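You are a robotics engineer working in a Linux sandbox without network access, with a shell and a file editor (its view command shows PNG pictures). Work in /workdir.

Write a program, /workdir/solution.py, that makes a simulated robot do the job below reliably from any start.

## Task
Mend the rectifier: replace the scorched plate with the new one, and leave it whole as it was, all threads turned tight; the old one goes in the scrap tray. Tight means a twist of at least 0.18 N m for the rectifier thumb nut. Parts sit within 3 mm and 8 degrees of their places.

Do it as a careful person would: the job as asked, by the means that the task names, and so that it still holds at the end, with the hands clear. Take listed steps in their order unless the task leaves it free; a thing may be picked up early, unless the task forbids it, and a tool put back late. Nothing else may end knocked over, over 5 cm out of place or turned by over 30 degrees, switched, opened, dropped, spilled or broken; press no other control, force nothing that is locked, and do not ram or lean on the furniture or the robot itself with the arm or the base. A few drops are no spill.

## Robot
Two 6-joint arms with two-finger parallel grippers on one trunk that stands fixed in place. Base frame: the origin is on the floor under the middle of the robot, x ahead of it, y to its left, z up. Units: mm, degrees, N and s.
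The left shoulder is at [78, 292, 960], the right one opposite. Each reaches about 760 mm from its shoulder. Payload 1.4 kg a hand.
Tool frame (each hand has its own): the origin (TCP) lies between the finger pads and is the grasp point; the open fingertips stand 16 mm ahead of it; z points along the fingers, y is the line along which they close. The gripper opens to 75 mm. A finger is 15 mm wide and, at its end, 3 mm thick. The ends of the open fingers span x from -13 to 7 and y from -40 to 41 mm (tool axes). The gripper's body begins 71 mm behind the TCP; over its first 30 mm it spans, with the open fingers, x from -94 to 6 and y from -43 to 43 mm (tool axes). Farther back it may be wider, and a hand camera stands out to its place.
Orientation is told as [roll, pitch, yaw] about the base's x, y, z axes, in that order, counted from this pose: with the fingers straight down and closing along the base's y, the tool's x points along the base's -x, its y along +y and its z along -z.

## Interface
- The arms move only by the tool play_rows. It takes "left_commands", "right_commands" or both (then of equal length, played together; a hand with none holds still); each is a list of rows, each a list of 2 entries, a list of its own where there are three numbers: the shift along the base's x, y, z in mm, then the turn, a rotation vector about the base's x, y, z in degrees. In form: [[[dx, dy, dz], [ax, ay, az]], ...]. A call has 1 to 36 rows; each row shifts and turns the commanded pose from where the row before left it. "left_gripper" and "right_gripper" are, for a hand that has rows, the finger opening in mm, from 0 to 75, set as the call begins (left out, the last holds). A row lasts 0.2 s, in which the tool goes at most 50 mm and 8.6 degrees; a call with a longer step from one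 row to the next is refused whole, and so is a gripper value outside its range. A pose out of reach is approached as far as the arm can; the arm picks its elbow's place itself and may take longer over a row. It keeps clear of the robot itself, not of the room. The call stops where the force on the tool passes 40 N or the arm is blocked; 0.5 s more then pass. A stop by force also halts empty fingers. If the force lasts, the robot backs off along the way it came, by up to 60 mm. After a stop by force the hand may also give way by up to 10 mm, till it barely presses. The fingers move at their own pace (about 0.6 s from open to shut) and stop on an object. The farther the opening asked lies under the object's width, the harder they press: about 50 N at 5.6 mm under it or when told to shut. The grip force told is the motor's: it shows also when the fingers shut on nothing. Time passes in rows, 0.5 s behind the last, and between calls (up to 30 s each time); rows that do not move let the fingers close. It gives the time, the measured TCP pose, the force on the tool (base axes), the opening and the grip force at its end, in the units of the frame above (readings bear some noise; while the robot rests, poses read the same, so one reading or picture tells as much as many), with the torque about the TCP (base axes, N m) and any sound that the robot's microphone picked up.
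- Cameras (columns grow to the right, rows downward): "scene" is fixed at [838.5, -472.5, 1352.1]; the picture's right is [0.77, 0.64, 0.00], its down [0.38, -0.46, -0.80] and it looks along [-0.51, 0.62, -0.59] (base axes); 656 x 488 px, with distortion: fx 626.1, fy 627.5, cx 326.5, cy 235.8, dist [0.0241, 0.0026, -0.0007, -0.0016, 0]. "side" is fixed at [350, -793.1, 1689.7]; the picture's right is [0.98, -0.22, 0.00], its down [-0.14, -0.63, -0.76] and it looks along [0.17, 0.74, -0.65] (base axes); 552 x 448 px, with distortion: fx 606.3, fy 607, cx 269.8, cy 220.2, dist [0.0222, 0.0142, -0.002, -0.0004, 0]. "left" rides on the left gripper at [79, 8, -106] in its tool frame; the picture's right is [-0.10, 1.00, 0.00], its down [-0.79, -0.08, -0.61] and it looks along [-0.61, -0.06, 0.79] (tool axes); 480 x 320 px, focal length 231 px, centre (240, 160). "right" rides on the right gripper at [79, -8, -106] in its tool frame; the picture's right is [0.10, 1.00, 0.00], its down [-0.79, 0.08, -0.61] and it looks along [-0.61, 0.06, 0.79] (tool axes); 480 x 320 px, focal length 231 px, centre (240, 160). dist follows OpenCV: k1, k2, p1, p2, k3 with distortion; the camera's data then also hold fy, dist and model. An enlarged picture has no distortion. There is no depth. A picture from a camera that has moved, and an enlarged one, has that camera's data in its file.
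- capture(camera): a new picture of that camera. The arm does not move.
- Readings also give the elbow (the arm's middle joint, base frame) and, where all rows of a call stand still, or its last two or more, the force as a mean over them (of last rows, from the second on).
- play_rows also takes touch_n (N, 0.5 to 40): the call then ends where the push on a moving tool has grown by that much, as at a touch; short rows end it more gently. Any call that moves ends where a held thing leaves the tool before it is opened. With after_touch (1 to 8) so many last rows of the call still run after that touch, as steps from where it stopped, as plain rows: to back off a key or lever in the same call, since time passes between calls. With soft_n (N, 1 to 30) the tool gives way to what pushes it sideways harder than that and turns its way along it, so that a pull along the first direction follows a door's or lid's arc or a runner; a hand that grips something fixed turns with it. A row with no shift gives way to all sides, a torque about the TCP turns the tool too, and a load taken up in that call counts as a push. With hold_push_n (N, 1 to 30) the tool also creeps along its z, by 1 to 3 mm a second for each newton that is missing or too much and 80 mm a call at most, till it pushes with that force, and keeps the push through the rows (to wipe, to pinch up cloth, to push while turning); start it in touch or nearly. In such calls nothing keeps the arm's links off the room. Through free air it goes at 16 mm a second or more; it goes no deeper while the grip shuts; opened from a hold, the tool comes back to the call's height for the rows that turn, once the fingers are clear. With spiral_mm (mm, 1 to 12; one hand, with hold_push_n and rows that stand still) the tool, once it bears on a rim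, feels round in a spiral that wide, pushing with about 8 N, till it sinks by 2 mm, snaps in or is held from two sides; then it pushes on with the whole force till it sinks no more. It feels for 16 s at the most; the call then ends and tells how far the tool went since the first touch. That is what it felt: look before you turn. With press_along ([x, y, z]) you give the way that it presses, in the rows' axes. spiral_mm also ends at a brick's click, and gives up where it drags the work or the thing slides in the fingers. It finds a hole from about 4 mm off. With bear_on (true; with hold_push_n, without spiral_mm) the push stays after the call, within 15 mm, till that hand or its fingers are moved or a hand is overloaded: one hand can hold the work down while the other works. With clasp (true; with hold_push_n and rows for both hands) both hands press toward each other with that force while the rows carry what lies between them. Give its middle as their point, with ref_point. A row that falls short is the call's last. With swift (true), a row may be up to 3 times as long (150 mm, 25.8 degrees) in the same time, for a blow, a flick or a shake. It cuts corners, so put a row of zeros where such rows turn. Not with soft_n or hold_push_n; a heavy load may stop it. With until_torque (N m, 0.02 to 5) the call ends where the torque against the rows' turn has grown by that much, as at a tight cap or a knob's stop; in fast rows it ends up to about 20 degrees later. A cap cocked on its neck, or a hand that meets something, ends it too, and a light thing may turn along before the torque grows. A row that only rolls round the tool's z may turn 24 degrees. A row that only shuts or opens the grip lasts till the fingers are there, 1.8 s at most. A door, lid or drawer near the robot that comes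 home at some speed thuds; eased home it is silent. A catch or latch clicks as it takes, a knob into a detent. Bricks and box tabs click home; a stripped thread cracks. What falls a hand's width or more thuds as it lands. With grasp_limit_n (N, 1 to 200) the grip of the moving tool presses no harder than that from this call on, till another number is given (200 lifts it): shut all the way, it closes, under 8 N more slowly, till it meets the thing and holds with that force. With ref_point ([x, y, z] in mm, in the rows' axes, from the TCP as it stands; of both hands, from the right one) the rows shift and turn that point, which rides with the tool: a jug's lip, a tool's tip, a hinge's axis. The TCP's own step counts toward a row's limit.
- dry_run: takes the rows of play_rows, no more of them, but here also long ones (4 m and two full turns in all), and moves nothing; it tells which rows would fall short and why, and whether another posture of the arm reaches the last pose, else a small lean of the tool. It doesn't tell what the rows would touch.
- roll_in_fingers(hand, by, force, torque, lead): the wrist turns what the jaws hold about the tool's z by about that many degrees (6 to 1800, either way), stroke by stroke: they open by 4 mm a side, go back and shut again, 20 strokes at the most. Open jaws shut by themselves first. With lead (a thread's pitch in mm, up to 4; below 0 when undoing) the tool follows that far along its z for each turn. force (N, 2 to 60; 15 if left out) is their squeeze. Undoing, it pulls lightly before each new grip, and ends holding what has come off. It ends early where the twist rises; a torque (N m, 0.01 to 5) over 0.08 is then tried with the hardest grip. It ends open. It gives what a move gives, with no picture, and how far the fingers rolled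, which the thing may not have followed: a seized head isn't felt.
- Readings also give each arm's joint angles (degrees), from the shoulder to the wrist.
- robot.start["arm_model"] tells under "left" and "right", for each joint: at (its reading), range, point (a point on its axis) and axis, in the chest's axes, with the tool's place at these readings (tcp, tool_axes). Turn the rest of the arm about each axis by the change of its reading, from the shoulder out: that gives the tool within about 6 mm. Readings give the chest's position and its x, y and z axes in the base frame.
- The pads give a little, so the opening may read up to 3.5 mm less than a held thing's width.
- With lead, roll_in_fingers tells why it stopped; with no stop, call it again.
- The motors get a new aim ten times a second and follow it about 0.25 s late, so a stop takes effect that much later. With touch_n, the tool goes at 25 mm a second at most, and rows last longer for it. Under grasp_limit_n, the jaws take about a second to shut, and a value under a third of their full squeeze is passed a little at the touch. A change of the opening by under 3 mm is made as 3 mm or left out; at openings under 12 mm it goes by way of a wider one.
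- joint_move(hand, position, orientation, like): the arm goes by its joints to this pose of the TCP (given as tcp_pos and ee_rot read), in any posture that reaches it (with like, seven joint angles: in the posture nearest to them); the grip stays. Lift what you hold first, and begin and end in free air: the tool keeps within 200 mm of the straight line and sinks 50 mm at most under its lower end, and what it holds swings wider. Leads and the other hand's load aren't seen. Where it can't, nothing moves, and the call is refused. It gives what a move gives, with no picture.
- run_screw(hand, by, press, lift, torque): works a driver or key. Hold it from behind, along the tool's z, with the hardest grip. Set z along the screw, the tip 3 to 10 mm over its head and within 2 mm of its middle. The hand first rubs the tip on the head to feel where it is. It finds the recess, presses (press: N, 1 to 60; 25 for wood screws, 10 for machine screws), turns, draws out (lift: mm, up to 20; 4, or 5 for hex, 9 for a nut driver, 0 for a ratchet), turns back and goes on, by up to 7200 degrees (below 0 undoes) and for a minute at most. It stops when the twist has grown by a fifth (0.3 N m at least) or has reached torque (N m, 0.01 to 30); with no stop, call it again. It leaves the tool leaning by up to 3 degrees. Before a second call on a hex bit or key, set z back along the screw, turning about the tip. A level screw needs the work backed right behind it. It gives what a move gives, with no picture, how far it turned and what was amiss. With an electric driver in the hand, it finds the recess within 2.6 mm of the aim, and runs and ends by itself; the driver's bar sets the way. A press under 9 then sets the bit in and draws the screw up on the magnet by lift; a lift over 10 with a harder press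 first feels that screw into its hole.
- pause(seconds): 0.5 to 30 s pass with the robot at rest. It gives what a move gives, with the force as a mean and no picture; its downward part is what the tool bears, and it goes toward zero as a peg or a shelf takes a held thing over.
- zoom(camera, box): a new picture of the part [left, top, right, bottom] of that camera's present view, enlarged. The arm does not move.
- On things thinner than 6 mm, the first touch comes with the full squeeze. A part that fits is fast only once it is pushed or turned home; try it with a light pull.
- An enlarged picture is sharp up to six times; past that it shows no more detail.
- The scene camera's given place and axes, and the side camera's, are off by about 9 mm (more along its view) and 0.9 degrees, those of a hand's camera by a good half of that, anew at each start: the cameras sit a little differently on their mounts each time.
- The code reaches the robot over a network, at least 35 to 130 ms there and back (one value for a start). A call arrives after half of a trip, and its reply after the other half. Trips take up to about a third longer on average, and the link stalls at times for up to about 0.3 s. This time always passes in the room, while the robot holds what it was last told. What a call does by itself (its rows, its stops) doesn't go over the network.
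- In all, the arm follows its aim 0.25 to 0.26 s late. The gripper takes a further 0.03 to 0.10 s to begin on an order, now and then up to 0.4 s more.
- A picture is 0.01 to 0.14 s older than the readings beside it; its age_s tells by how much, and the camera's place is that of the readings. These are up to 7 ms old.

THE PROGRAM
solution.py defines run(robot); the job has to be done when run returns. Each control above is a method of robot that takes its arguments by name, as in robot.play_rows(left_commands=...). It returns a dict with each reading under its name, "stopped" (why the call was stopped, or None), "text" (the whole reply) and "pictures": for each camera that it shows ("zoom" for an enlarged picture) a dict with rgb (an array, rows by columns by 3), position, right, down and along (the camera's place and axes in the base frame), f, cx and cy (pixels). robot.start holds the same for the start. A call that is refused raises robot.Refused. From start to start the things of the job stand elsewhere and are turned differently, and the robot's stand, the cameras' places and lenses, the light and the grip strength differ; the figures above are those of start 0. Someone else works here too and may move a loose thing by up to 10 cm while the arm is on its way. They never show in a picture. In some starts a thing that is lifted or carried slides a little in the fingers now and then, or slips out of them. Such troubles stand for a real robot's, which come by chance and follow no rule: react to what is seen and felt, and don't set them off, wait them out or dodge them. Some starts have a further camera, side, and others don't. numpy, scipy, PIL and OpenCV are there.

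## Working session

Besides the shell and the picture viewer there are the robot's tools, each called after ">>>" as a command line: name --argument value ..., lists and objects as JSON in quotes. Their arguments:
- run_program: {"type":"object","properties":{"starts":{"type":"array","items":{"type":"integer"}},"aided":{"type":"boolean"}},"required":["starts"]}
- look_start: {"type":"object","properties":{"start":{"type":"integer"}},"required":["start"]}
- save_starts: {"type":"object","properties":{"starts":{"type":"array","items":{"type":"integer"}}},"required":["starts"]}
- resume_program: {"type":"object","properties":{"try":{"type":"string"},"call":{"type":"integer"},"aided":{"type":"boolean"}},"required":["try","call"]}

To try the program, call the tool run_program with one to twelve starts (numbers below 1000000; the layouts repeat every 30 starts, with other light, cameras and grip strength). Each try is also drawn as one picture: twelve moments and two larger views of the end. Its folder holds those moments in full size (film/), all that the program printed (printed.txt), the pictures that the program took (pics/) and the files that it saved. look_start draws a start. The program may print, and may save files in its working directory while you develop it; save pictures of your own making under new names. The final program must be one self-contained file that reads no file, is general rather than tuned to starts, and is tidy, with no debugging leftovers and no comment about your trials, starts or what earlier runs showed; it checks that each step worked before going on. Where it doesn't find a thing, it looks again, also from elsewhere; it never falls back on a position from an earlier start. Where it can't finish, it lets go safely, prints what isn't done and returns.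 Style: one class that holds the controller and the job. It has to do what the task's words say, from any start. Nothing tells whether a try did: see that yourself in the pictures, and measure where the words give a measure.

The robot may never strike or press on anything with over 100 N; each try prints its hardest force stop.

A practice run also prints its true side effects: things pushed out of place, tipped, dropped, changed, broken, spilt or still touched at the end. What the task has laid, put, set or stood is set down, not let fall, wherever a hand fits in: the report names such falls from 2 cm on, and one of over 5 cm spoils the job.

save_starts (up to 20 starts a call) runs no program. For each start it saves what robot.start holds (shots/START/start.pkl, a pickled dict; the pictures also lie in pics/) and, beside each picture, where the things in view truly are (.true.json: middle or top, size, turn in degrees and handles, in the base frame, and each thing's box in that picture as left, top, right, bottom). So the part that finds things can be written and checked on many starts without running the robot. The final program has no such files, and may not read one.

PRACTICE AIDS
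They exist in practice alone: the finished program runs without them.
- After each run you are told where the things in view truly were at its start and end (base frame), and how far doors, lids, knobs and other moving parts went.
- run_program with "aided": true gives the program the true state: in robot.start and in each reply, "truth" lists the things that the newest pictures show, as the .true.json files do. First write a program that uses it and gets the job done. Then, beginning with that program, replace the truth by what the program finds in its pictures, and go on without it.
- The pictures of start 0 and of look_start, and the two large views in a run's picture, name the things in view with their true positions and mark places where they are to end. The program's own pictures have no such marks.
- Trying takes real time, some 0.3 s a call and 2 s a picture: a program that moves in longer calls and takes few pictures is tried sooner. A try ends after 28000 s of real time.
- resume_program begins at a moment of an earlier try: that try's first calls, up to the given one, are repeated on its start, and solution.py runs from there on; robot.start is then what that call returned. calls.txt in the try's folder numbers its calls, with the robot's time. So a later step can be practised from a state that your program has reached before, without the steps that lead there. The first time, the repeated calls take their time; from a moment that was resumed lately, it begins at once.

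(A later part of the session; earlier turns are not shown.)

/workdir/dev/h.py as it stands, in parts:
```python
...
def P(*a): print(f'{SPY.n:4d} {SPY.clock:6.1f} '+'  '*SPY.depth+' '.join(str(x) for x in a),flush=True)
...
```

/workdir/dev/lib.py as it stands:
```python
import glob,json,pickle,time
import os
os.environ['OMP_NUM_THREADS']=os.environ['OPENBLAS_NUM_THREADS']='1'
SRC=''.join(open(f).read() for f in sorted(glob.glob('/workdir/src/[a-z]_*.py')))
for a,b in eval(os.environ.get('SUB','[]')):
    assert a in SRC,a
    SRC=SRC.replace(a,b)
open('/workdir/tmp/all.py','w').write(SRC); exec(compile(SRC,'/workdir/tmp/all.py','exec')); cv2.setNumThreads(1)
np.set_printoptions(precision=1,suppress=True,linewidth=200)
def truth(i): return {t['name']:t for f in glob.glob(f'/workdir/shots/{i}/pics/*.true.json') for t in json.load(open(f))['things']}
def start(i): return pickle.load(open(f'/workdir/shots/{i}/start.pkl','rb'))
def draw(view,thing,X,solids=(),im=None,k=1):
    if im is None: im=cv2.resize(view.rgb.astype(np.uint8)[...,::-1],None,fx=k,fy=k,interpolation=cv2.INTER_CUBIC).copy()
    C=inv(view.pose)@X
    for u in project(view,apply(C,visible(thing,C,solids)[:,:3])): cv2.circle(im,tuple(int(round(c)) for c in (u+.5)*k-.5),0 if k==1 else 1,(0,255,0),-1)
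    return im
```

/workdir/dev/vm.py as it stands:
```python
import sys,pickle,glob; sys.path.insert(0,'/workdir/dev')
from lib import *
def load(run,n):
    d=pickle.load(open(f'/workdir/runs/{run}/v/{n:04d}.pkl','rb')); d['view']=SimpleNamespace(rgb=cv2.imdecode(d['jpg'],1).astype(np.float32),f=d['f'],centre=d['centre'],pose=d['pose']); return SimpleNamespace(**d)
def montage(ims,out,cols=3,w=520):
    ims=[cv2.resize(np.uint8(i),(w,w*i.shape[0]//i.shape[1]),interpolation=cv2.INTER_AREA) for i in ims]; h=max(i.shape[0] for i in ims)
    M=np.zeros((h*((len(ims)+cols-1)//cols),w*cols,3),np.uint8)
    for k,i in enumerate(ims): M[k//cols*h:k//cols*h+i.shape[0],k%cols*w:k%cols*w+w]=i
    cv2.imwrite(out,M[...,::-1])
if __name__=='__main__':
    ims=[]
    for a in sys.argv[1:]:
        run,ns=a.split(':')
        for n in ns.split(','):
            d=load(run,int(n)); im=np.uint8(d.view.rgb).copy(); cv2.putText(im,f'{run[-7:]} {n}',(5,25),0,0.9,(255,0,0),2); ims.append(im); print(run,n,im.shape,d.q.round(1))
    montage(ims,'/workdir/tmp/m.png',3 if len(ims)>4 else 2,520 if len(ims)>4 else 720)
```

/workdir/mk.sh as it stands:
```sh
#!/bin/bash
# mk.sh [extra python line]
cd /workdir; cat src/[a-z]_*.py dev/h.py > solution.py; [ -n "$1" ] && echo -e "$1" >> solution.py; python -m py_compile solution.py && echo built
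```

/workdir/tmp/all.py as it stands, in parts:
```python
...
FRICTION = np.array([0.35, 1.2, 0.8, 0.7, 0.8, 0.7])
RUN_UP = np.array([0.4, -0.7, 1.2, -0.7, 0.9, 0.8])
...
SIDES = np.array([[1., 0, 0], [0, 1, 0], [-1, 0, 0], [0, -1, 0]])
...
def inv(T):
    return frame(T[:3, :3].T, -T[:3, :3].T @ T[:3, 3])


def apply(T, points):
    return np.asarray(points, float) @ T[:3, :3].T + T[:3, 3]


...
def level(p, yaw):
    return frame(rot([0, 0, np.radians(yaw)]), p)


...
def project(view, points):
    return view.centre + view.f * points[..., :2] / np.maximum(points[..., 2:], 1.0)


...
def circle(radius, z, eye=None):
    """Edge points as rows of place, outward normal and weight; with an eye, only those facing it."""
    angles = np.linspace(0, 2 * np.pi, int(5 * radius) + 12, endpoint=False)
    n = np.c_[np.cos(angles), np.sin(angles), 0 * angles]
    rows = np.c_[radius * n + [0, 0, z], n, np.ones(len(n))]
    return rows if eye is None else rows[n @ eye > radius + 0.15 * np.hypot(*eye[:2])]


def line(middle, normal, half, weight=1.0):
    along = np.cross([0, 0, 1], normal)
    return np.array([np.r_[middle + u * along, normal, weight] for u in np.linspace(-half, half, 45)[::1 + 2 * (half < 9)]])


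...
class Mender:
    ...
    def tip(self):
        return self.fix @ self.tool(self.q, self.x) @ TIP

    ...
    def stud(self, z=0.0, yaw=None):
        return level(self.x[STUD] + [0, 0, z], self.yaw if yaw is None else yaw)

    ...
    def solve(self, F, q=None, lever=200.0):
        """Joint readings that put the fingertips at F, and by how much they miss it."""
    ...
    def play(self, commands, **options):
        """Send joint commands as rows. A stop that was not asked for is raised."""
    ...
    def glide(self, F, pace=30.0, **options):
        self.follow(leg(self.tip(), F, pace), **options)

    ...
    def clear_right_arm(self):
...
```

```bash
cd /workdir; grep -v '^\s*$' runs/024_start30/printed.txt | sed -n '/screw_on/,$p' | cut -c1-150 | grep -v "stack \[" | tail -70; awk '$1>=440 && $1<=470' runs/024_start30/plays.txt | cut -c1-140
```

```text
 398  857.0     twist 0.03 aim 26.5 is 27.0 tip S[ -3.9  -1.  127.6]y27 gap 24.8 F [0.2, 0.4, 2.2] T 0.03
 399  859.0     twist 0.04 aim 4.5 is 5.1 tip S[ -4.2  -0.1 127.4]y5 gap 24.8 F [-0.2, 0.0, 2.2] T 0.04
 400  861.0     twist -0.01 aim -17.5 is -16.8 tip S[ -4.    1.3 127.2]y-17 gap 24.8 F [-2.5, -0.1, 0.1] T -0.02
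 401  862.9     twist 0.05 aim -37.5 is -36.7 tip S[ -3.5   2.1 127.1]y-37 gap 24.8 F [-3.1, 0.2, 0.9] T 0.04
 402  864.5   < tighten  -> False 
 404  868.1   < see_on_stud view thumb nut -> S[  0.    0.  122.5]y-0 
 406  872.8   < settle S[  0.2  -4.  127.5]y92 2.0 -> None tip S[  0.   -3.4 128.2]y93 gap 43.8 F [2.2, -0.2, 1.5] T 0.02
 406  872.8   tighten 122.5 47.6 -82.4
 408  875.8     twist 0.05 aim 70.5 is 71.1 tip S[ -2.9  -3.5 127.7]y71 gap 24.8 F [0.7, -0.6, 2.9] T 0.05
 409  877.8     twist 0.06 aim 48.5 is 49.1 tip S[ -4.3  -2.6 127.5]y49 gap 24.8 F [-0.8, -0.8, 2.2] T 0.06
 410  879.7     twist 0.05 aim 26.5 is 26.9 tip S[ -5.   -1.4 127.2]y27 gap 24.8 F [-0.3, 0.1, 2.4] T 0.05
 411  881.7     twist 0.08 aim 4.5 is 5.2 tip S[ -5.4  -0.  127. ]y5 gap 24.8 F [-1.0, 1.1, 0.5] T 0.08
 412  883.8     twist 0.08 aim -17.5 is -16.7 tip S[ -5.4   1.6 126.9]y-17 gap 24.8 F [-5.4, 1.4, -0.1] T 0.06
 413  885.8     twist 0.01 aim -37.5 is -36.8 tip S[ -4.3   2.8 127.2]y-37 gap 24.8 F [6.6, -0.6, 5.6] T 0.04
 414  887.2   < tighten  -> False 
 415  890.8   tighten 122.2 47.6 -82.4
 417  893.7     twist 0.08 aim 70.5 is 71.1 tip S[ -1.6  -2.5 124.6]y71 gap 24.1 F [2.4, -0.7, 3.0] T 0.08
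 418  895.7     twist 0.06 aim 48.5 is 49.2 tip S[ -2.4  -1.7 124.4]y49 gap 24.1 F [-1.4, 0.7, 0.6] T 0.06
 419  897.7     twist 0.06 aim 26.5 is 27.0 tip S[ -2.8  -0.9 124.3]y27 gap 24.1 F [-0.1, 0.0, 0.2] T 0.06
 420  899.7     twist 0.03 aim 4.5 is 4.8 tip S[ -3.2   0.2 124.2]y5 gap 24.1 F [-0.5, 1.0, 1.7] T 0.03
 421  901.7     twist 0.00 aim -17.5 is -17.3 tip S[ -3.3   1.2 123.9]y-17 gap 24.1 F [-0.5, -1.4, 0.7] T 0.0
 422  903.7     twist 0.07 aim -37.5 is -37.2 tip S[ -2.7   1.5 123.8]y-37 gap 24.1 F [-3.5, 0.2, 0.3] T 0.06
 423  905.2   < tighten  -> False 
 425  908.8   < see_on_stud view thumb nut -> S[  0.    0.  121.8]y-0 
 427  913.1   < settle S[  0.2  -4.  126.8]y92 2.0 -> None tip S[  1.9  -3.5 126.1]y93 gap 44.1 F [-2.0, 0.6, 0.7] T 0.03
 427  913.1   tighten 121.8 47.6 -82.4
 429  916.6     twist 0.07 aim 70.5 is 71.0 tip S[ -2.4  -2.6 126. ]y71 gap 24.5 F [-1.2, 0.3, 1.5] T 0.07
 430  918.6     twist -0.00 aim 48.5 is 49.0 tip S[ -3.3  -2.1 126.1]y49 gap 24.5 F [0.0, 0.5, 1.5] T 0.0
 431  920.5     twist 0.05 aim 26.5 is 26.8 tip S[ -4.1  -1.1 125.7]y27 gap 24.5 F [-1.3, 0.3, 1.4] T 0.05
 432  922.5     twist 0.08 aim 4.5 is 4.9 tip S[ -4.5   0.3 125.5]y5 gap 24.5 F [-3.0, 0.9, 0.1] T 0.07
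 433  924.5     twist 0.01 aim -17.5 is -17.0 tip S[ -3.7   0.7 125.8]y-17 gap 24.5 F [1.5, 0.4, 2.5] T 0.02
 434  926.7     twist 0.03 aim -37.5 is -36.8 tip S[ -3.    1.3 125.6]y-37 gap 24.5 F [2.3, -0.9, 0.5] T 0.04
 435  928.1   < tighten  -> False 
 436  931.7   tighten 121.4 47.6 -82.4
 438  934.7     twist 0.06 aim 70.5 is 71.4 tip S[ -1.5  -2.8 124.9]y71 gap 24.8 F [0.5, 0.2, 1.5] T 0.06
 439  936.7     twist 0.04 aim 48.5 is 49.2 tip S[ -2.6  -2.1 124.4]y49 gap 24.8 F [-0.3, 0.2, 1.2] T 0.04
 440  938.6     twist 0.02 aim 26.5 is 27.0 tip S[ -3.2  -1.3 124.5]y27 gap 24.8 F [0.2, -0.3, 0.2] T 0.02
 441  940.6     twist 0.02 aim 4.5 is 4.8 tip S[ -3.3  -0.1 124.5]y5 gap 24.8 F [2.8, -0.4, 2.5] T 0.03
 442  942.6     twist 0.04 aim -17.5 is -16.8 tip S[ -3.2   0.7 124. ]y-17 gap 24.8 F [-1.0, -0.1, 0.4] T 0.04
 443  944.6     twist -0.04 aim -37.5 is -37.0 tip S[ -2.9   2.1 124.1]y-37 gap 24.8 F [5.2, -0.3, 4.6] T -0.02
 444  946.0   < tighten  -> False 
 446  949.8   < see_on_stud view thumb nut -> S[  0.    0.  120.7]y-0 
 446  949.8   tighten 120.7 47.6 -82.4
 448  953.7     twist 0.08 aim 70.5 is 71.0 tip S[ -1.8  -2.6 126.6]y71 gap 24.1 F [-1.0, 1.0, 1.0] T 0.08
 449  955.7     twist 0.04 aim 48.5 is 49.1 tip S[ -2.7  -1.7 126.4]y49 gap 24.1 F [-2.7, 1.4, 0.6] T 0.04
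 450  957.7     twist 0.07 aim 26.5 is 26.9 tip S[ -2.8  -1.7 126.3]y27 gap 24.1 F [-1.0, 1.1, 2.7] T 0.07
 451  959.8     twist 0.06 aim 4.5 is 5.2 tip S[ -3.5  -0.1 126.3]y5 gap 24.1 F [0.4, 0.8, 0.0] T 0.06
 452  961.7     twist 0.03 aim -17.5 is -16.9 tip S[ -3.6   0.9 125.8]y-17 gap 24.1 F [-3.0, 0.1, 0.5] T 0.02
 453  964.0     twist 0.04 aim -37.5 is -36.7 tip S[ -2.9   1.9 126.2]y-37 gap 24.1 F [3.0, -1.6, 3.3] T 0.05
 454  965.4   < tighten  -> False 
 460  979.3   < settle S[  0.2  -4.  125.3]y92 2.0 -> None tip S[ -1.   -5.1 119.6]y92 gap 44.4 F [0.2, -0.4, -0.4] T -0.03
 460  979.3   tighten 120.3 47.6 -82.4
 462  982.3     twist 0.07 aim 70.5 is 71.2 tip S[ -3.9  -4.7 120. ]y71 gap 24.8 F [-2.0, 0.1, -1.2] T 0.07
 463  984.3     twist 0.08 aim 48.5 is 48.9 tip S[ -5.7  -3.4 120.1]y49 gap 24.8 F [4.3, -1.3, 1.0] T 0.08
 464  986.3     twist 0.07 aim 26.5 is 27.2 tip S[ -6.9  -2.  120. ]y27 gap 24.5 F [1.2, -0.9, -1.2] T 0.07
 465  988.2     twist 0.08 aim 4.5 is 5.2 tip S[ -7.8   0.3 119.7]y5 gap 24.5 F [1.2, -1.0, 0.2] T 0.08
 466  990.2     twist 0.11 aim -17.5 is -16.9 tip S[ -7.4   2.7 119.6]y-17 gap 24.5 F [-3.4, 0.1, 0.1] T 0.09
 467  992.2     twist 0.10 aim -37.5 is -37.1 tip S[ -6.3   5.4 120. ]y-37 gap 24.5 F [-1.0, -1.1, 0.4] T 0.09
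 468  993.8   < tighten  -> False 
 470  997.6   < see_on_stud view thumb nut -> S[  0.    0.  120.9]y-0 
 475 1008.5   < settle S[  0.2  -4.  125.9]y92 2.0 -> None tip S[  2.2  -2.6 129.3]y92 gap 44.4 F [-4.1, 1.7, -1.1] T 0.0
 475 1008.5   tighten 120.9 47.6 -82.4
 477 1011.5     twist 0.54 aim 70.5 is 73.8 tip S[ -3.   -5.2 129.1]y74 gap 24.1 F [-1.0, -0.7, 2.6] T 0.54
 478 1013.3     twist 0.42 aim 70.5 is 73.0 tip S[ -2.7  -5.5 128.4]y73 gap 24.1 F [-0.6, -1.1, 6.7] T 0.41
 479 1014.6   < tighten  -> True 
 480 1015.6   < release 44 -> None tip S[ -1.9  -5.5 129.4]y73 gap 44.1 F [0.3, -0.3, 0.4] T 0.03
 480 1015.6 withdraw 
 482 1020.1   < see_on_stud view red lug -> S[  0.    0.  124.2]y-13 
The rectifier is mended.
 483 1028.0 END
440 7 [17.5 47.  60.9 50.6 87.5  2.5] [-0.   -0.1   0.09 -0.18  0.19  0.45] [0.4 0.5 0.5] 24.8 [0.2, -0.3, 0.2]
441 7 [ 16.6  47.9  59.2  52.9  79.8 -19.2] [ 0.02 -0.16  0.21 -0.34  0.11  0.36] [0.7 0.2 0.6] 24.8 [2.8, -0.4, 2.5]
442 7 [ 15.9  50.4  54.5  59.1  73.1 -41. ] [ 0.01 -0.69  1.32 -1.26 -0.06  0.79] [ 0.6 -0.5  0. ] 24.8 [-1.0, -0.1, 0.4]
443 7 [ 15.4  55.6  44.5  70.1  69.  -62.2] [-0.02 -0.48  0.9  -0.77 -0.14  0.52] [ 0.3 -0.3  0.2] 24.8 [5.2, -0.3, 4.6]
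444 4 [ 15.4  55.5  44.8  70.   69.  -62.1] [-0.01 -0.52  1.56 -1.23 -0.22  0.07] [ 0.1 -0.7 -2.5] 24.8 [-1.2, 0.5, -0.3]
445 14 [ 19.4  56.7  42.1  72.2 105.9  68.3] [-0.12 -0.24  0.48 -0.09 -0.22 -0.46] [-1.6 -0.2 -0.2] 43.8 [-3.2, 1.4, -0.2]
447 1 [ 19.3  56.7  41.7  72.3 105.8  68.3] [-0.2  -0.18  0.11 -0.01 -0.32 -0.47] [-0.8  0.5  0.9] 24.1 [0.0, 1.5, 0.4]
448 7 [ 19.   50.9  53.   60.3 101.8  46.2] [-0.11 -0.27 -0.25  0.36  0.17  0.37] [-0.4  1.2  3.4] 24.1 [-1.0, 1.0, 1.0]
449 7 [18.2 47.9 58.7 53.3 95.2 24.2] [-0.12 -0.2  -0.34  0.35  0.15  0.47] [-0.1  1.3  3.2] 24.1 [-2.7, 1.4, 0.6]
450 7 [17.5 46.6 61.3 50.3 87.4  2.5] [ 0.01 -0.55  0.36 -0.35  0.04  0.41] [0.8 0.1 3.1] 24.1 [-1.0, 1.1, 2.7]
451 7 [ 16.5  47.4  59.8  52.5  79.6 -18.9] [-0.08 -0.72  0.69 -0.64 -0.08  0.65] [0.5 0.2 3.1] 24.1 [0.4, 0.8, 0.0]
452 7 [ 15.8  50.5  53.9  59.8  72.9 -41.2] [-0.09 -0.6   0.56 -0.44 -0.27  0.6 ] [ 0.3 -0.3  2.6] 24.1 [-3.0, 0.1, 0.5]
453 7 [ 15.4  55.3  44.6  70.1  68.9 -61.8] [-0.04 -0.76  0.79 -0.61 -0.23  0.89] [ 0.3 -0.6  3. ] 24.1 [3.0, -1.6, 3.3]
454 4 [ 15.5  55.3  44.5  70.1  69.  -61.7] [ 0.07 -0.54  0.91 -0.69 -0.26  0.1 ] [ 0.7 -1.3  0.6] 24.1 [1.7, 0.6, 0.1]
455 14 [ 19.4  57.4  41.7  72.  105.9  68. ] [-0.14  0.5  -0.1  -0.15 -0.22 -0.8 ] [-0.7  0.6 -3.9] 44.4 [2.6, -0.6, 0.3]
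456 4 [ 19.4  57.3  42.2  72.1 106.3  68.6] [-0.11  0.38  0.4  -0.05  0.18 -0.19] [-2.8  0.5 -5. ] 44.4 [-2.6, 1.0, -1.0]
457 8 [ 19.7  57.1  42.1  72.1 106.1  68.7] [ 0.14  0.17  0.35 -0.04 -0.01 -0.09] [-1.  -1.8 -3.1] 44.4 [-1.7, 1.0, -0.3]
458 8 [ 19.5  56.3  41.6  72.3 106.2  68.7] [-0.05 -0.55 -0.14  0.19  0.08 -0.1 ] [0.1 0.9 5.3] 44.4 [1.5, 0.6, 0.7]
459 8 [ 19.5  57.5  41.1  72.5 105.9  68.9] [ 0.01  0.6  -0.68  0.36 -0.23  0.07] [ 0.6 -0.7 -2.1] 44.4 [0.4, -0.2, 1.3]
460 8 [ 19.6  56.7  43.4  71.  106.1  68.8] [ 0.05 -0.21  1.67 -1.13 -0.02 -0.01] [-1.2 -1.1 -5.7] 44.4 [0.2, -0.4, -0.4]
461 1 [ 19.6  56.7  43.4  71.2 106.1  68.8] [ 0.06 -0.17  1.59 -0.98 -0.01  0.01] [-1.5 -1.3 -5.7] 24.8 [1.4, -1.9, -0.1]
462 7 [ 19.   51.7  52.8  60.8 101.6  46.5] [-0.09  0.57 -0.49  0.96 -0.05  0.64] [-2.5 -1.  -2.9] 24.8 [-2.0, 0.1, -1.2]
463 7 [18.2 48.6 58.7 53.8 95.1 24. ] [-0.13  0.51 -0.42  0.91  0.02  0.3 ] [-3.  -0.4 -2.8] 24.8 [4.3, -1.3, 1.0]
464 7 [17.4 47.5 60.8 51.3 87.6  2.6] [-0.11  0.39 -0.19  0.72  0.24  0.51] [-3.3 -0.2 -2.8] 24.5 [1.2, -0.9, -1.2]
465 7 [ 16.5  48.8  58.5  54.2  80.1 -19.1] [-0.15  0.71 -0.71  1.13  0.44  0.45] [-3.8  0.6 -3.2] 24.5 [1.2, -1.0, 0.2]
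466 7 [ 15.8  51.9  52.5  61.2  74.  -41.4] [-0.09  0.81 -0.88  1.08  0.8   0.38] [-3.6  1.5 -3.2] 24.5 [-3.4, 0.1, 0.1]
467 7 [ 15.3  57.7  41.3  72.7  70.1 -62.5] [-0.12  1.67 -2.61  2.06  0.96  0.21] [-3.1  3.  -2.8] 24.5 [-1.0, -1.1, 0.4]
468 5 [ 15.3  57.8  41.2  72.7  70.1 -62.4] [-0.11  1.79 -2.3   1.72  0.87 -0.18] [-2.7  2.9 -5.2] 24.5 [1.7, -0.1, 0.6]
469 14 [ 19.2  57.2  40.4  72.6 106.2  68.1] [-0.31  0.33 -1.48  0.54  0.08 -0.72] [0.8 4.  4. ] 44.4 [1.7, 0.0, 0.1]
```

```bash
cd /workdir; cat > tmp/s2.py <<'E'
import re,glob,numpy as np
np.set_printoptions(precision=2,suppress=True,linewidth=200)
rows=[]
for f in sorted(glob.glob('runs/024*/plays.txt')):
    prev=None
    for l in open(f):
        m=re.match(r'(\d+) (\d+) \[(.*?)\] \[(.*?)\] \[(.*?)\] (\S+) \[(.*)\]',l)
        n,k=int(m[1]),int(m[2]); q,e,t=[np.array(m[i].split(),float) for i in (3,4,5)]; F=np.array(m[7].split(','),float)
        if k==8 and prev is not None:
            st=prev[0]+1 if prev[1]==8 and np.abs(prev[2]-q).max()<4 else 0
            if np.abs(prev[2]-q).max()<4 and abs(F).max()<4: rows.append(np.r_[q[2],st,t,e])
        else: st=-1
        prev=(st,k,q)
R=np.array(rows)
for lo,hi in ((30,45),(45,52),(52,60),(60,70),(70,85),(85,100),(100,140)):
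  for s in (0,1):
    r=R[(R[:,0]>=lo)&(R[:,0]<hi)&((R[:,1]>0)==s)]
    if len(r): print(lo,hi,'first' if not s else 'later',len(r),'mean',r[:,2:5].mean(0),'rms',np.sqrt((r[:,2:5]**2).mean(0)),'joint rms',np.sqrt((r[:,5:]**2).mean(0)))
E
python tmp/s2.py; python - <<'E'
import sys; sys.path.insert(0,'/workdir/dev')
from lib import *
ds=[]
for i in range(30):
    try: t=truth(i)
    except: continue
    if 'rectifier thumb nut' in t:
        p=np.array(t['rectifier thumb nut']['centre']); S=level([*p[:2],740],-45)
        tr=t.get('scrap tray'); s=start(i); piv=np.array(s['arm_model']['left']['point'][0])+s['chest position']
        print(i,p[:2],round(np.hypot(*(p-piv)[:2])),'tray',apply(inv(S),tr['centre']),tr['size'],round((tr['yaw']+45)%90), round(np.hypot(*(np.array(tr['centre'])-piv)[:2])))
E
```

```text
30 45 first 27 mean [ 0.19 -0.17  0.21] rms [1.23 1.   2.81] joint rms [0.1  0.33 0.73 0.48 0.13 0.29]
30 45 later 29 mean [ 0.06 -0.14  0.  ] rms [1.2  0.71 2.9 ] joint rms [0.06 0.29 0.59 0.37 0.11 0.15]
45 52 first 1 mean [ 0.1 -0.6  0.9] rms [0.1 0.6 0.9] joint rms [0.05 0.28 0.33 0.21 0.02 0.09]
45 52 later 4 mean [-0.15 -0.1  -0.58] rms [0.66 0.38 2.64] joint rms [0.05 0.34 0.52 0.4  0.08 0.09]
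52 60 first 15 mean [-0.15 -0.44 -0.05] rms [1.32 0.97 2.01] joint rms [0.08 0.36 0.59 0.37 0.21 0.17]
52 60 later 32 mean [ 0.14 -0.01  0.21] rms [0.94 0.59 1.63] joint rms [0.06 0.24 0.54 0.33 0.12 0.12]
60 70 first 26 mean [-0.02  0.08  0.16] rms [1.22 0.86 1.99] joint rms [0.1  0.19 0.38 0.26 0.18 0.45]
60 70 later 31 mean [-0.11 -0.09 -0.19] rms [1.32 0.57 2.02] joint rms [0.07 0.13 0.48 0.28 0.14 0.13]
70 85 first 52 mean [ 0.12 -0.28 -0.1 ] rms [1.18 1.11 1.12] joint rms [0.12 0.22 0.4  0.31 0.16 0.13]
70 85 later 66 mean [ 0.04 -0.19  0.01] rms [0.81 0.67 1.13] joint rms [0.08 0.17 0.33 0.26 0.12 0.11]
85 100 first 21 mean [-0.14  0.26  0.27] rms [1.17 0.79 1.19] joint rms [0.13 0.23 0.3  0.26 0.15 0.15]
85 100 later 15 mean [-0.11  0.05  0.23] rms [0.87 0.73 0.84] joint rms [0.1  0.16 0.24 0.26 0.2  0.18]
100 140 first 18 mean [-1.3   0.59 -0.26] rms [2.06 1.02 0.94] joint rms [0.18 0.22 0.2  0.5  0.2  0.18]
100 140 later 14 mean [-0.46  0.19  0.04] rms [1.99 0.64 0.41] joint rms [0.09 0.14 0.25 0.46 0.21 0.18]Traceback (most recent call last):
  File "<stdin>", line 10, in <module>
TypeError: 'NoneType' object is not subscriptable
```

```bash
cd /workdir; cat > tmp/exp1.py <<'E'
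def hook(m):
    def exp():
        m.clear_right_arm()
        np.set_printoptions(precision=2)
        base=FRICTION*np.sign(RUN_UP)
        def go(F,ru,lead,ramp,hold=3,n=7,tag=''):
            E=[]
            for k in range(n):
                m.aim=aim=m.solve(F)[0]
                m.play([aim+ru+lead]*hold+[aim-lead+ru*t for t in ramp]+[aim])
                E.append(np.r_[m.q-aim,(m.tip()-F)[:3,3]])
            E=np.array(E); P(tag,'mean',E.mean(0),'sd',E.std(0)); P('   z',E[:,8])
        for d in (515,490):
            F=level(m.pivots[0]*[1,1,0]+[d*np.cos(-0.6),d*np.sin(-0.6),740+185],-35)
            m.glide(F); P('pose',m.q)
            go(F,RUN_UP,base,(.65,.3,0,0),tag='V0')
            go(F,2*RUN_UP,base,(.8,.6,.4,.25,.1,0,0),tag='V1 long')
            ru=RUN_UP*[1,-1,1,1,1,1]
            go(F,1.5*ru,FRICTION*np.sign(ru),(.7,.4,.2,0,0),tag='V2 up')
            ru=RUN_UP*[1,1,-1,-1,1,1]
            go(F,1.5*ru,FRICTION*np.sign(ru),(.7,.4,.2,0,0),tag='V3 bend')
            go(F,RUN_UP,base,(.65,.3,0,0,0,0,0,0),hold=6,tag='V4 slow')
    m.mend=exp
E
./mk.sh "$(cat tmp/exp1.py)"
```

```text
built
```

>>> run_program --starts '[1,3]' --aided true

```text
start 1: the program ran to its end; ended at 201 s after 73 calls; force stops 0; side effects: none; picture: runs/025_start1/film.png
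truly, at the start (base frame, mm): black lug middle [503.0, 93.0, 776.0], turned -45.0 degrees; rectifier plate middle [513.0, 103.0, 784.0], turned -45.0 degrees; rectifier plate middle [513.0, 103.0, 800.0], turned -45.0 degrees; new plate middle [403.0, 205.0, 760.0], turned -45.0 degrees; rectifier plate middle [513.0, 103.0, 832.0], turned -45.0 degrees; red lug middle [503.0, 93.0, 840.0], turned -45.0 degrees; stack insulator middle [513.0, 103.0, 848.0], turned -45.0 degrees; pressure ring middle [513.0, 103.0, 856.0], turned -45.0 degrees; rectifier thumb nut middle [513.0, 103.0, 867.0], turned -45.0 degrees; scorched plate middle [513.0, 103.0, 816.0], turned -45.0 degrees; scrap top [551.0, -54.0, 744.0], turned -32.0 degrees; plate rest middle [403.0, 205.0, 751.0], turned -45.0 degrees; vacuum tube middle [477.0, 315.0, 787.0], turned -45.0 degrees; vacuum tube middle [442.0, 350.0, 785.0], turned -45.0 degrees; vacuum tube middle [513.0, 279.0, 789.0], turned -45.0 degrees; vacuum tube middle [548.0, 244.0, 785.0], turned -45.0 degrees
truly, at the end (base frame, mm): black lug middle [503.0, 93.0, 776.0], turned -45.0 degrees; rectifier plate middle [513.0, 103.0, 784.0], turned -45.0 degrees; rectifier plate middle [513.0, 103.0, 800.0], turned -45.0 degrees; new plate middle [403.0, 205.0, 760.0], turned -45.0 degrees; rectifier plate middle [513.0, 103.0, 832.0], turned -45.0 degrees; red lug middle [503.0, 93.0, 840.0], turned -45.0 degrees; stack insulator middle [513.0, 103.0, 848.0], turned -45.0 degrees; pressure ring middle [513.0, 103.0, 856.0], turned -45.0 degrees; rectifier thumb nut middle [513.0, 103.0, 867.0], turned -45.0 degrees; scorched plate middle [513.0, 103.0, 816.0], turned -45.0 degrees; scrap top [551.0, -54.0, 744.0], turned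 -32.0 degrees; rectifier block middle [513.0, 103.0, 809.0], turned -45.0 degrees; scrap tray middle [551.0, -54.0, 751.0], turned -32.0 degrees; vacuum tube middle [583.0, 209.0, 787.0], turned -45.0 degrees; plate rest middle [403.0, 205.0, 751.0], turned -45.0 degrees; vacuum tube middle [548.0, 244.0, 785.0], turned -45.0 degrees
0.62] sd [0.03 0.18 0.41 0.2  0.06 0.08 0.67 0.26 0.82]
  45  120.6    z [ 0.59 -0.63 -1.03 -2.27 -0.46 -0.11 -0.45]
  52  140.5 V1 long mean [ 0.03  0.23 -0.34 -0.18 -0.11  0.21  1.2  -1.76 -0.05] sd [0.04 0.25 0.59 0.34 0.11 0.11 0.77 0.42 0.78]
  52  140.5    z [-0.52 -1.58 -0.48  0.64  0.56  0.39  0.62]
  59  157.6 V2 up mean [-0.    1.36 -1.02  0.15 -0.23  0.28  1.56 -2.23 -6.19] sd [0.07 0.12 0.4  0.22 0.11 0.09 0.73 0.53 1.3 ]
  59  157.6    z [-5.9  -6.87 -3.25 -6.27 -7.46 -6.42 -7.14]
  66  175.0 V3 bend mean [ 0.    0.71 -0.82  0.08 -0.22  0.28  1.5  -2.19 -1.78] sd [0.04 0.21 0.44 0.24 0.1  0.08 0.92 0.57 1.5 ]
  66  175.0    z [-1.64 -0.74 -0.94 -4.9  -1.1  -2.91 -0.23]
  73  200.6 V4 slow mean [-0.04  0.94 -1.54  0.44 -0.33  0.25  2.42 -2.79 -0.27] sd [0.02 0.26 0.43 0.24 0.13 0.08 0.47 0.53 1.04]
  73  200.6    z [ 0.46 -0.22  0.45 -0.59  0.74 -2.58 -0.15]
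  73  200.6 END
================================================================================================================================================================================================================================================================================================================================================================================================================================================================================================================================================================================================================================================================================================================================================================================================================================================================================================================================================================================================================================================================================================================================================================================================================================================================================================================================================================================================================================================================================================================================================================================================================================================================

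start 3: the program ran to its end; ended at 197 s after 73 calls; force stops 0; side effects: none; picture: runs/025_start3/film.png
truly, at the start (base frame, mm): black lug middle [468.0, 199.0, 776.0], turned -45.0 degrees; rectifier plate middle [477.0, 209.0, 784.0], turned -45.0 degrees; plate spacer middle [477.0, 209.0, 792.0], turned -45.0 degrees; rectifier plate middle [477.0, 209.0, 800.0], turned -45.0 degrees; plate spacer middle [477.0, 209.0, 808.0], turned -45.0 degrees; new plate middle [368.0, 311.0, 760.0], turned -45.0 degrees; plate spacer middle [477.0, 209.0, 824.0], turned -45.0 degrees; rectifier plate middle [477.0, 209.0, 832.0], turned -45.0 degrees; red lug middle [468.0, 199.0, 840.0], turned -45.0 degrees; stack insulator middle [477.0, 209.0, 848.0], turned -45.0 degrees; pressure ring middle [477.0, 209.0, 856.0], turned -45.0 degrees; rectifier thumb nut middle [477.0, 209.0, 867.0], turned -45.0 degrees; scorched plate middle [477.0, 209.0, 816.0], turned -45.0 degrees; scrap top [555.0, 105.0, 744.0], turned -51.0 degrees; plate rest middle [368.0, 311.0, 751.0], turned -45.0 degrees; vacuum tube middle [442.0, 421.0, 787.0], turned -45.0 degrees
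truly, at the end (base frame, mm): black lug middle [468.0, 199.0, 776.0], turned -45.0 degrees; rectifier plate middle [477.0, 209.0, 784.0], turned -45.0 degrees; plate spacer middle [477.0, 209.0, 792.0], turned -45.0 degrees; rectifier plate middle [477.0, 209.0, 800.0], turned -45.0 degrees; plate spacer middle [477.0, 209.0, 808.0], turned -45.0 degrees; new plate middle [368.0, 311.0, 760.0], turned -45.0 degrees; plate spacer middle [477.0, 209.0, 824.0], turned -45.0 degrees; rectifier plate middle [477.0, 209.0, 832.0], turned -45.0 degrees; red lug middle [468.0, 199.0, 840.0], turned -45.0 degrees; stack insulator middle [477.0, 209.0, 848.0], turned -45.0 degrees; pressure ring middle [477.0, 209.0, 856.0], turned -45.0 degrees; rectifier thumb nut middle [477.0, 209.0, 867.0], turned -45.0 degrees; scorched plate middle [477.0, 209.0, 816.0], turned -45.0 degrees; scrap top [555.0, 105.0, 744.0], turned -51.0 degrees; scrap tray middle [555.0, 105.0, 751.0], turned -51.0 degrees; rectifier block middle [477.0, 209.0, 809.0], turned -45.0 degrees
1.36] sd [0.05 0.19 0.4  0.24 0.11 0.11 0.7  0.68 0.98]
  45  118.5    z [-0.55 -3.59 -1.25 -1.   -0.85 -0.61 -1.7 ]
  52  138.2 V1 long mean [-0.02  0.34 -0.35 -0.11 -0.05  0.22  1.26 -1.1  -0.93] sd [0.06 0.22 0.38 0.29 0.11 0.09 0.23 0.51 0.5 ]
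  52  138.2    z [-0.78 -1.28 -0.45 -1.51 -0.19 -1.59 -0.74]
  59  154.8 V2 up mean [-0.03  1.3  -0.97  0.01 -0.11  0.23  2.34 -1.91 -5.81] sd [0.05 0.19 0.33 0.21 0.04 0.11 0.72 0.39 2.12]
  59  154.8    z [-1.5  -4.29 -5.78 -8.27 -6.45 -7.58 -6.77]
  66  171.7 V3 bend mean [-0.14  0.57 -0.67 -0.01 -0.12  0.24  2.28 -0.83 -1.34] sd [0.09 0.25 0.58 0.28 0.1  0.04 0.92 0.92 1.01]
  66  171.7    z [-3.31 -1.72 -1.87 -0.4  -0.16 -1.3  -0.6 ]
  73  196.9 V4 slow mean [-0.06  1.01 -1.44  0.33 -0.13  0.31  2.93 -2.16 -1.22] sd [0.08 0.09 0.34 0.15 0.12 0.11 0.83 0.62 1.23]
  73  196.9    z [-3.38 -0.74 -1.16 -0.09  0.49 -1.2  -2.42]
  73  196.9 END
================================================================================================================================================================================================================================================================================================================================================================================================================================================================================================================================================================================================================================================================================================================================================================================================================================================================================================================================================================================================================================================================================================================================================================================================================================================================================================================================================================================================================================================================================================================================================================================================================================================================
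```

```bash
cd /workdir; for s in 1 3; do cut -c1-170 runs/025_start$s/printed.txt | grep -v ===; done
```

```text
   2    7.3 pose [34.24 52.43 35.82 70.4  89.59 -0.28]
   9   23.4 V0 mean [ 0.03  0.04  0.11 -0.04 -0.14  0.15 -0.69 -0.56 -0.83] sd [0.05 0.26 0.64 0.27 0.07 0.08 1.29 0.83 2.61]
   9   23.4    z [-2.77 -6.14 -0.58  1.6   0.2   2.01 -0.16]
  16   43.4 V1 long mean [ 0.11 -0.14 -0.05 -0.18 -0.02  0.08  0.19 -1.53  1.6 ] sd [0.05 0.39 0.87 0.36 0.04 0.12 1.38 0.71 2.14]
  16   43.4    z [ 2.79  2.47 -2.82  0.37  4.41  2.53  1.47]
  23   60.7 V2 up mean [ 0.05  0.55 -0.36 -0.01 -0.1   0.13  0.25 -1.26 -2.95] sd [0.05 0.1  0.61 0.3  0.11 0.13 0.88 0.79 3.07]
  23   60.7    z [-6.25 -6.77 -0.53 -6.16  1.19 -0.98 -1.15]
  30   77.8 V3 bend mean [ 0.08 -0.02  0.41 -0.22  0.01  0.26 -0.86 -0.52 -1.71] sd [0.04 0.48 0.93 0.45 0.08 0.05 1.22 1.22 1.96]
  30   77.8    z [-3.02 -2.57  2.4  -3.61 -0.36 -1.68 -3.14]
  37  103.4 V4 slow mean [ 0.03  0.06 -0.19 -0.15 -0.25  0.12  0.38 -1.68  0.51] sd [0.07 0.27 0.61 0.4  0.04 0.09 0.74 0.35 2.78]
  37  103.4    z [-5.52 -0.34  1.85  2.03  3.54  2.33 -0.29]
  38  104.9 pose [34.32 42.09 55.23 62.23 89.61 -0.61]
  45  120.6 V0 mean [-0.04  0.12 -0.04 -0.26 -0.18  0.22  0.77 -1.06 -0.62] sd [0.03 0.18 0.41 0.2  0.06 0.08 0.67 0.26 0.82]
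  45  120.6    z [ 0.59 -0.63 -1.03 -2.27 -0.46 -0.11 -0.45]
  52  140.5 V1 long mean [ 0.03  0.23 -0.34 -0.18 -0.11  0.21  1.2  -1.76 -0.05] sd [0.04 0.25 0.59 0.34 0.11 0.11 0.77 0.42 0.78]
  52  140.5    z [-0.52 -1.58 -0.48  0.64  0.56  0.39  0.62]
  59  157.6 V2 up mean [-0.    1.36 -1.02  0.15 -0.23  0.28  1.56 -2.23 -6.19] sd [0.07 0.12 0.4  0.22 0.11 0.09 0.73 0.53 1.3 ]
  59  157.6    z [-5.9  -6.87 -3.25 -6.27 -7.46 -6.42 -7.14]
  66  175.0 V3 bend mean [ 0.    0.71 -0.82  0.08 -0.22  0.28  1.5  -2.19 -1.78] sd [0.04 0.21 0.44 0.24 0.1  0.08 0.92 0.57 1.5 ]
  66  175.0    z [-1.64 -0.74 -0.94 -4.9  -1.1  -2.91 -0.23]
  73  200.6 V4 slow mean [-0.04  0.94 -1.54  0.44 -0.33  0.25  2.42 -2.79 -0.27] sd [0.02 0.26 0.43 0.24 0.13 0.08 0.47 0.53 1.04]
  73  200.6    z [ 0.46 -0.22  0.45 -0.59  0.74 -2.58 -0.15]
  73  200.6 END
   2    7.8 pose [34.37 51.79 36.8  69.91 89.7  -0.3 ]
   9   23.2 V0 mean [ 0.1  -0.03 -0.15 -0.1   0.12  0.08  0.47 -0.99  1.09] sd [0.07 0.29 0.46 0.22 0.1  0.11 0.58 0.49 1.31]
   9   23.2    z [ 1.04  1.15  1.31 -0.49  1.69  3.58 -0.63]
  16   42.7 V1 long mean [ 0.08 -0.09  0.15 -0.13  0.11  0.1  -0.18 -0.45  0.11] sd [0.11 0.18 0.43 0.24 0.1  0.1  1.16 0.54 1.7 ]
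  16   42.7    z [-2.32 -0.39 -2.03  2.26  1.96  1.31 -0.06]
  23   59.6 V2 up mean [ 0.04  0.14  0.42 -0.36  0.08  0.12 -0.   -0.21 -2.99] sd [0.07 0.36 0.76 0.38 0.11 0.13 0.98 0.79 2.36]
  23   59.6    z [-0.78 -4.17  1.4  -5.68 -2.54 -3.98 -5.22]
  30   76.6 V3 bend mean [-0.02 -0.29  0.62 -0.53  0.01  0.18  0.35 -0.22 -0.2 ] sd [0.07 0.43 0.7  0.43 0.07 0.1  0.8  0.72 2.78]
  30   76.6    z [ 3.5  -2.12 -3.18  0.49 -0.03 -3.73  3.65]
  37  101.8 V4 slow mean [ 0.02 -0.14  0.21 -0.37 -0.04  0.05  0.62 -0.88  0.41] sd [0.04 0.18 0.63 0.36 0.1  0.08 0.8  0.63 2.07]
  37  101.8    z [ 2.87 -3.44  0.18  1.76  2.71 -0.68 -0.56]
  38  103.2 pose [34.38 41.81 55.89 61.68 89.7  -0.59]
  45  118.5 V0 mean [-0.04  0.09  0.17 -0.38 -0.03  0.16  0.81 -0.43 -1.36] sd [0.05 0.19 0.4  0.24 0.11 0.11 0.7  0.68 0.98]
  45  118.5    z [-0.55 -3.59 -1.25 -1.   -0.85 -0.61 -1.7 ]
  52  138.2 V1 long mean [-0.02  0.34 -0.35 -0.11 -0.05  0.22  1.26 -1.1  -0.93] sd [0.06 0.22 0.38 0.29 0.11 0.09 0.23 0.51 0.5 ]
  52  138.2    z [-0.78 -1.28 -0.45 -1.51 -0.19 -1.59 -0.74]
  59  154.8 V2 up mean [-0.03  1.3  -0.97  0.01 -0.11  0.23  2.34 -1.91 -5.81] sd [0.05 0.19 0.33 0.21 0.04 0.11 0.72 0.39 2.12]
  59  154.8    z [-1.5  -4.29 -5.78 -8.27 -6.45 -7.58 -6.77]
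  66  171.7 V3 bend mean [-0.14  0.57 -0.67 -0.01 -0.12  0.24  2.28 -0.83 -1.34] sd [0.09 0.25 0.58 0.28 0.1  0.04 0.92 0.92 1.01]
  66  171.7    z [-3.31 -1.72 -1.87 -0.4  -0.16 -1.3  -0.6 ]
  73  196.9 V4 slow mean [-0.06  1.01 -1.44  0.33 -0.13  0.31  2.93 -2.16 -1.22] sd [0.08 0.09 0.34 0.15 0.12 0.11 0.83 0.62 1.23]
  73  196.9    z [-3.38 -0.74 -1.16 -0.09  0.49 -1.2  -2.42]
  73  196.9 END
```

```bash
cd /workdir; cat dev/ev.py | head -70; python - <<'E'
import sys; sys.path.insert(0,'/workdir/dev')
from lib import *
seen={}
for i in range(30):
    t=truth(i)
    for k,v in t.items(): seen.setdefault(k,v)
    if 'rectifier thumb nut' in t:
        p=np.array(t['rectifier thumb nut']['centre']); S=level([*p[:2],740],-45)
        tr=t.get('scrap'); s=start(i); piv=np.array(s['arm_model']['left']['point'][0])+s['chest position']
        c=tr.get('top') or tr.get('centre')
        print(i,p[:2],round(np.hypot(*(p-piv)[:2])),'tray',apply(inv(S),c),round((tr['yaw']+45)%90), round(np.hypot(*(np.array(c)-piv)[:2])))
for k,v in seen.items(): print({a:b for a,b in v.items() if a not in('box',)})
E
```

```text
import sys,os,re; sys.path.insert(0,'/workdir/dev')
from vm import *
import lib
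S=make_stack(); TH={'spacer':S[5],'red lug':S[7],'insulator':S[8],'pressure ring':S[9],'thumb nut':S[10],'plate':S[6],'new plate':S[6],'scorched plate':make_thing('s','plate',25),'scrap tray':make_thing('scrap tray', 'tray', 55, height=19, tint=RED)}
TN={'spacer':'plate spacer','red lug':'red lug','insulator':'stack insulator','pressure ring':'pressure ring','thumb nut':'rectifier thumb nut','plate':'rectifier plate','new plate':'new plate','scorched plate':'scorched plate'}
def lines(run,key):
    for l in open(f'/workdir/runs/{run}/printed.txt'):
        if key in l and re.match(r'\s*\d+\s',l): yield int(l.split()[0]),l
def bench_cases(runs):
    for run in runs:
        for n,l in lines(run,' bench '):
            m=re.search(r'bench (.*) (\d+) (True|False) S\[([^\]]*)\]y(-?\d+) -> S\[([^\]]*)\]y(-?\d+) q=(\S+)',l)
            yield run,n,m[1],int(m[2]),m[3]=='True',np.array(m[4].split(),float),float(m[5]),np.array(m[6].split(),float),float(m[8])
0 [548. 138.] 514 tray [159.8 -56.6   4. ] 1 643
1 [513. 103.] 494 tray [137.9 -84.1   4. ] 13 605
2 [513. 173.] 471 tray [172.5  43.8   4. ] 36 644
3 [477. 209.] 427 tray [128.7 -18.4   4. ] 84 532
4 [513. 103.] 494 tray [147.1 -72.1   4. ] 12 616
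5 [477. 138.] 447 tray [168.3 -29.7   4. ] 86 597
6 [513. 173.] 470 tray [157.7  34.6   4. ] 23 627
7 [513. 173.] 471 tray [141.4  26.9   4. ] 13 609
8 [548. 138.] 514 tray [171.8  20.5   4. ] 85 679
9 [513. 173.] 470 tray [  36.8 -114.6    4. ] 2 462
10 [477.  67.] 478 tray [152.7  -9.9   4. ] 37 624
11 [513. 103.] 494 tray [176.8 -38.2   4. ] 66 652
12 [513.  32.] 526 tray [143.5 -64.3   4. ] 34 657
13 [477. 209.] 427 tray [173.9  -9.9   4. ] 14 577
14 [442. 103.] 430 tray [179.6 -83.4   4. ] 28 591
15 [548. 209.] 496 tray [161.9  36.1   4. ] 11 653
16 [407.  67.] 418 tray [178.9 -84.1   4. ] 16 589
17 [407.  67.] 418 tray [142.1 -55.9   4. ] 70 553
18 [477. 138.] 447 tray [139.3  -2.1   4. ] 15 577
19 [442.  32.] 467 tray [175.4 -32.5   4. ] 62 637
20 [477. 209.] 427 tray [173.2 -14.8   4. ] 88 574
21 [513.  32.] 526 tray [140.7 -75.7   4. ] 6 653
22 [548. 209.] 496 tray [139.3 -50.2   4. ] 65 595
23 [477. 209.] 427 tray [159.1  19.1   4. ] 83 575
24 [442. 103.] 430 tray [165.5 -46.7   4. ] 1 581
25 [442. 103.] 430 tray [164.  -53.7   4. ] 13 579
26 [477. 138.] 447 tray [154.9 -60.1   4. ] 85 577
27 [407.  67.] 418 tray [176.1 -62.9   4. ] 86 586
28 [477. 138.] 447 tray [167.6 -33.2   4. ] 68 595
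29 [477. 209.] 427 tray [180.3 -55.9   4. ] 77 567
{'name': 'black lug', 'centre': [538.0, 129.0, 776.0], 'size': [22.0, 49.0, 8.0], 'yaw': -45.0, 'tilt': 0, 'foot_top_z': [772.0, 780.0]}
{'name': 'rectifier plate', 'centre': [548.0, 138.0, 832.0], 'size': [50.0, 50.0, 8.0], 'yaw': -45.0, 'tilt': 0, 'foot_top_z': [828.0, 836.0]}
{'name': 'new plate', 'centre': [438.0, 241.0, 760.0], 'size': [50.0, 50.0, 8.0], 'yaw': -45.0, 'tilt': 0, 'foot_top_z': [756.0, 764.0]}
{'name': 'red lug', 'centre': [538.0, 129.0, 840.0], 'size': [22.0, 49.0, 8.0], 'yaw': -45.0, 'tilt': 0, 'foot_top_z': [836.0, 844.0]}
{'name': 'stack insulator', 'centre': [548.0, 138.0, 848.0], 'size': [24.0, 24.0, 8.0], 'yaw': -45.0, 'tilt': 0, 'foot_top_z': [844.0, 852.0]}
{'name': 'pressure ring', 'centre': [548.0, 138.0, 856.0], 'size': [28.0, 28.0, 8.0], 'yaw': -45.0, 'tilt': 0, 'foot_top_z': [852.0, 860.0]}
{'name': 'rectifier thumb nut', 'centre': [548.0, 138.0, 867.0], 'size': [26.0, 26.0, 14.0], 'yaw': -45.0, 'tilt': 0, 'foot_top_z': [860.0, 874.0]}
{'name': 'scorched plate', 'centre': [548.0, 138.0, 816.0], 'size': [50.0, 50.0, 8.0], 'yaw': -45.0, 'tilt': 0, 'foot_top_z': [812.0, 820.0]}
{'name': 'scrap', 'top': [621.0, -15.0, 744.0], 'size': [104.0, 104.0], 'yaw': -44.0}
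{'name': 'plate rest', 'centre': [438.0, 241.0, 751.0], 'size': [60.0, 60.0, 22.0], 'yaw': -45.0, 'tilt': 0, 'foot_top_z': [740.0, 762.0]}
{'name': 'vacuum tube', 'centre': [548.0, 315.0, 789.0], 'size': [31.0, 31.0, 86.0], 'yaw': -45.0, 'tilt': 0, 'foot_top_z': [746.0, 832.0]}
{'name': 'rectifier block', 'centre': [548.0, 138.0, 809.0], 'size': [100.0, 80.0, 137.0], 'yaw': -45.0, 'tilt': 0, 'foot_top_z': [740.0, 877.0]}
{'name': 'plate spacer', 'centre': [513.0, 173.0, 824.0], 'size': [16.0, 16.0, 8.0], 'yaw': -45.0, 'tilt': 0, 'foot_top_z': [820.0, 828.0]}
```

```bash
cd /workdir; cat >> dev/vm.py <<'E'
E
cat > dev/tv.py <<'E'
import sys,os,re; sys.path.insert(0,'/workdir/dev')
from vm import *
def true_pose(d,name,run,k=0):
    """pose of a true thing (foot) in the program's frame"""
    T=truth(int(run.split('start')[1])%30); S=level(T['rectifier thumb nut']['centre'][:2]+[740],-45)
    ts=[t for t in d.truth if t['name']==name]
    if len(ts)<=k: return None
    t=ts[k]
    if 'top' in t: p=t['top'][:2]+[740]
    else: p=t['centre'][:2]+[t['foot_top_z'][0]]
    return d.stud@inv(S)@level(p,t['yaw'])
E
cat > tmp/t5.py <<'E'
import sys; sys.path.insert(0,'/workdir/dev')
from tv import *
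ims=[]
for run,n in (('024_start43',208),('024_start43',213),('024_start32',204),('024_start37',181)):
    d=load(run,n); X=true_pose(d,'scrap',run); v=d.view
    im=cv2.resize(np.uint8(v.rgb),None,fx=2,fy=2,interpolation=cv2.INTER_CUBIC)
    for half,z,c in ((55,0,(0,255,0)),(55,22,(255,255,0)),(52,4,(0,255,255))):
        P=np.vstack([line(n_*half+[0,0,z],n_,half)[:,:3] for n_ in SIDES])
        for u in project(v,apply(inv(v.pose)@X,P)): cv2.circle(im,tuple(int(round(c)) for c in (u+.5)*2-.5),1,c,-1)
    ims.append(im)
montage(ims,'/workdir/tmp/m.png',2,780)
E
python tmp/t5.py
```

```text
(no output)
```

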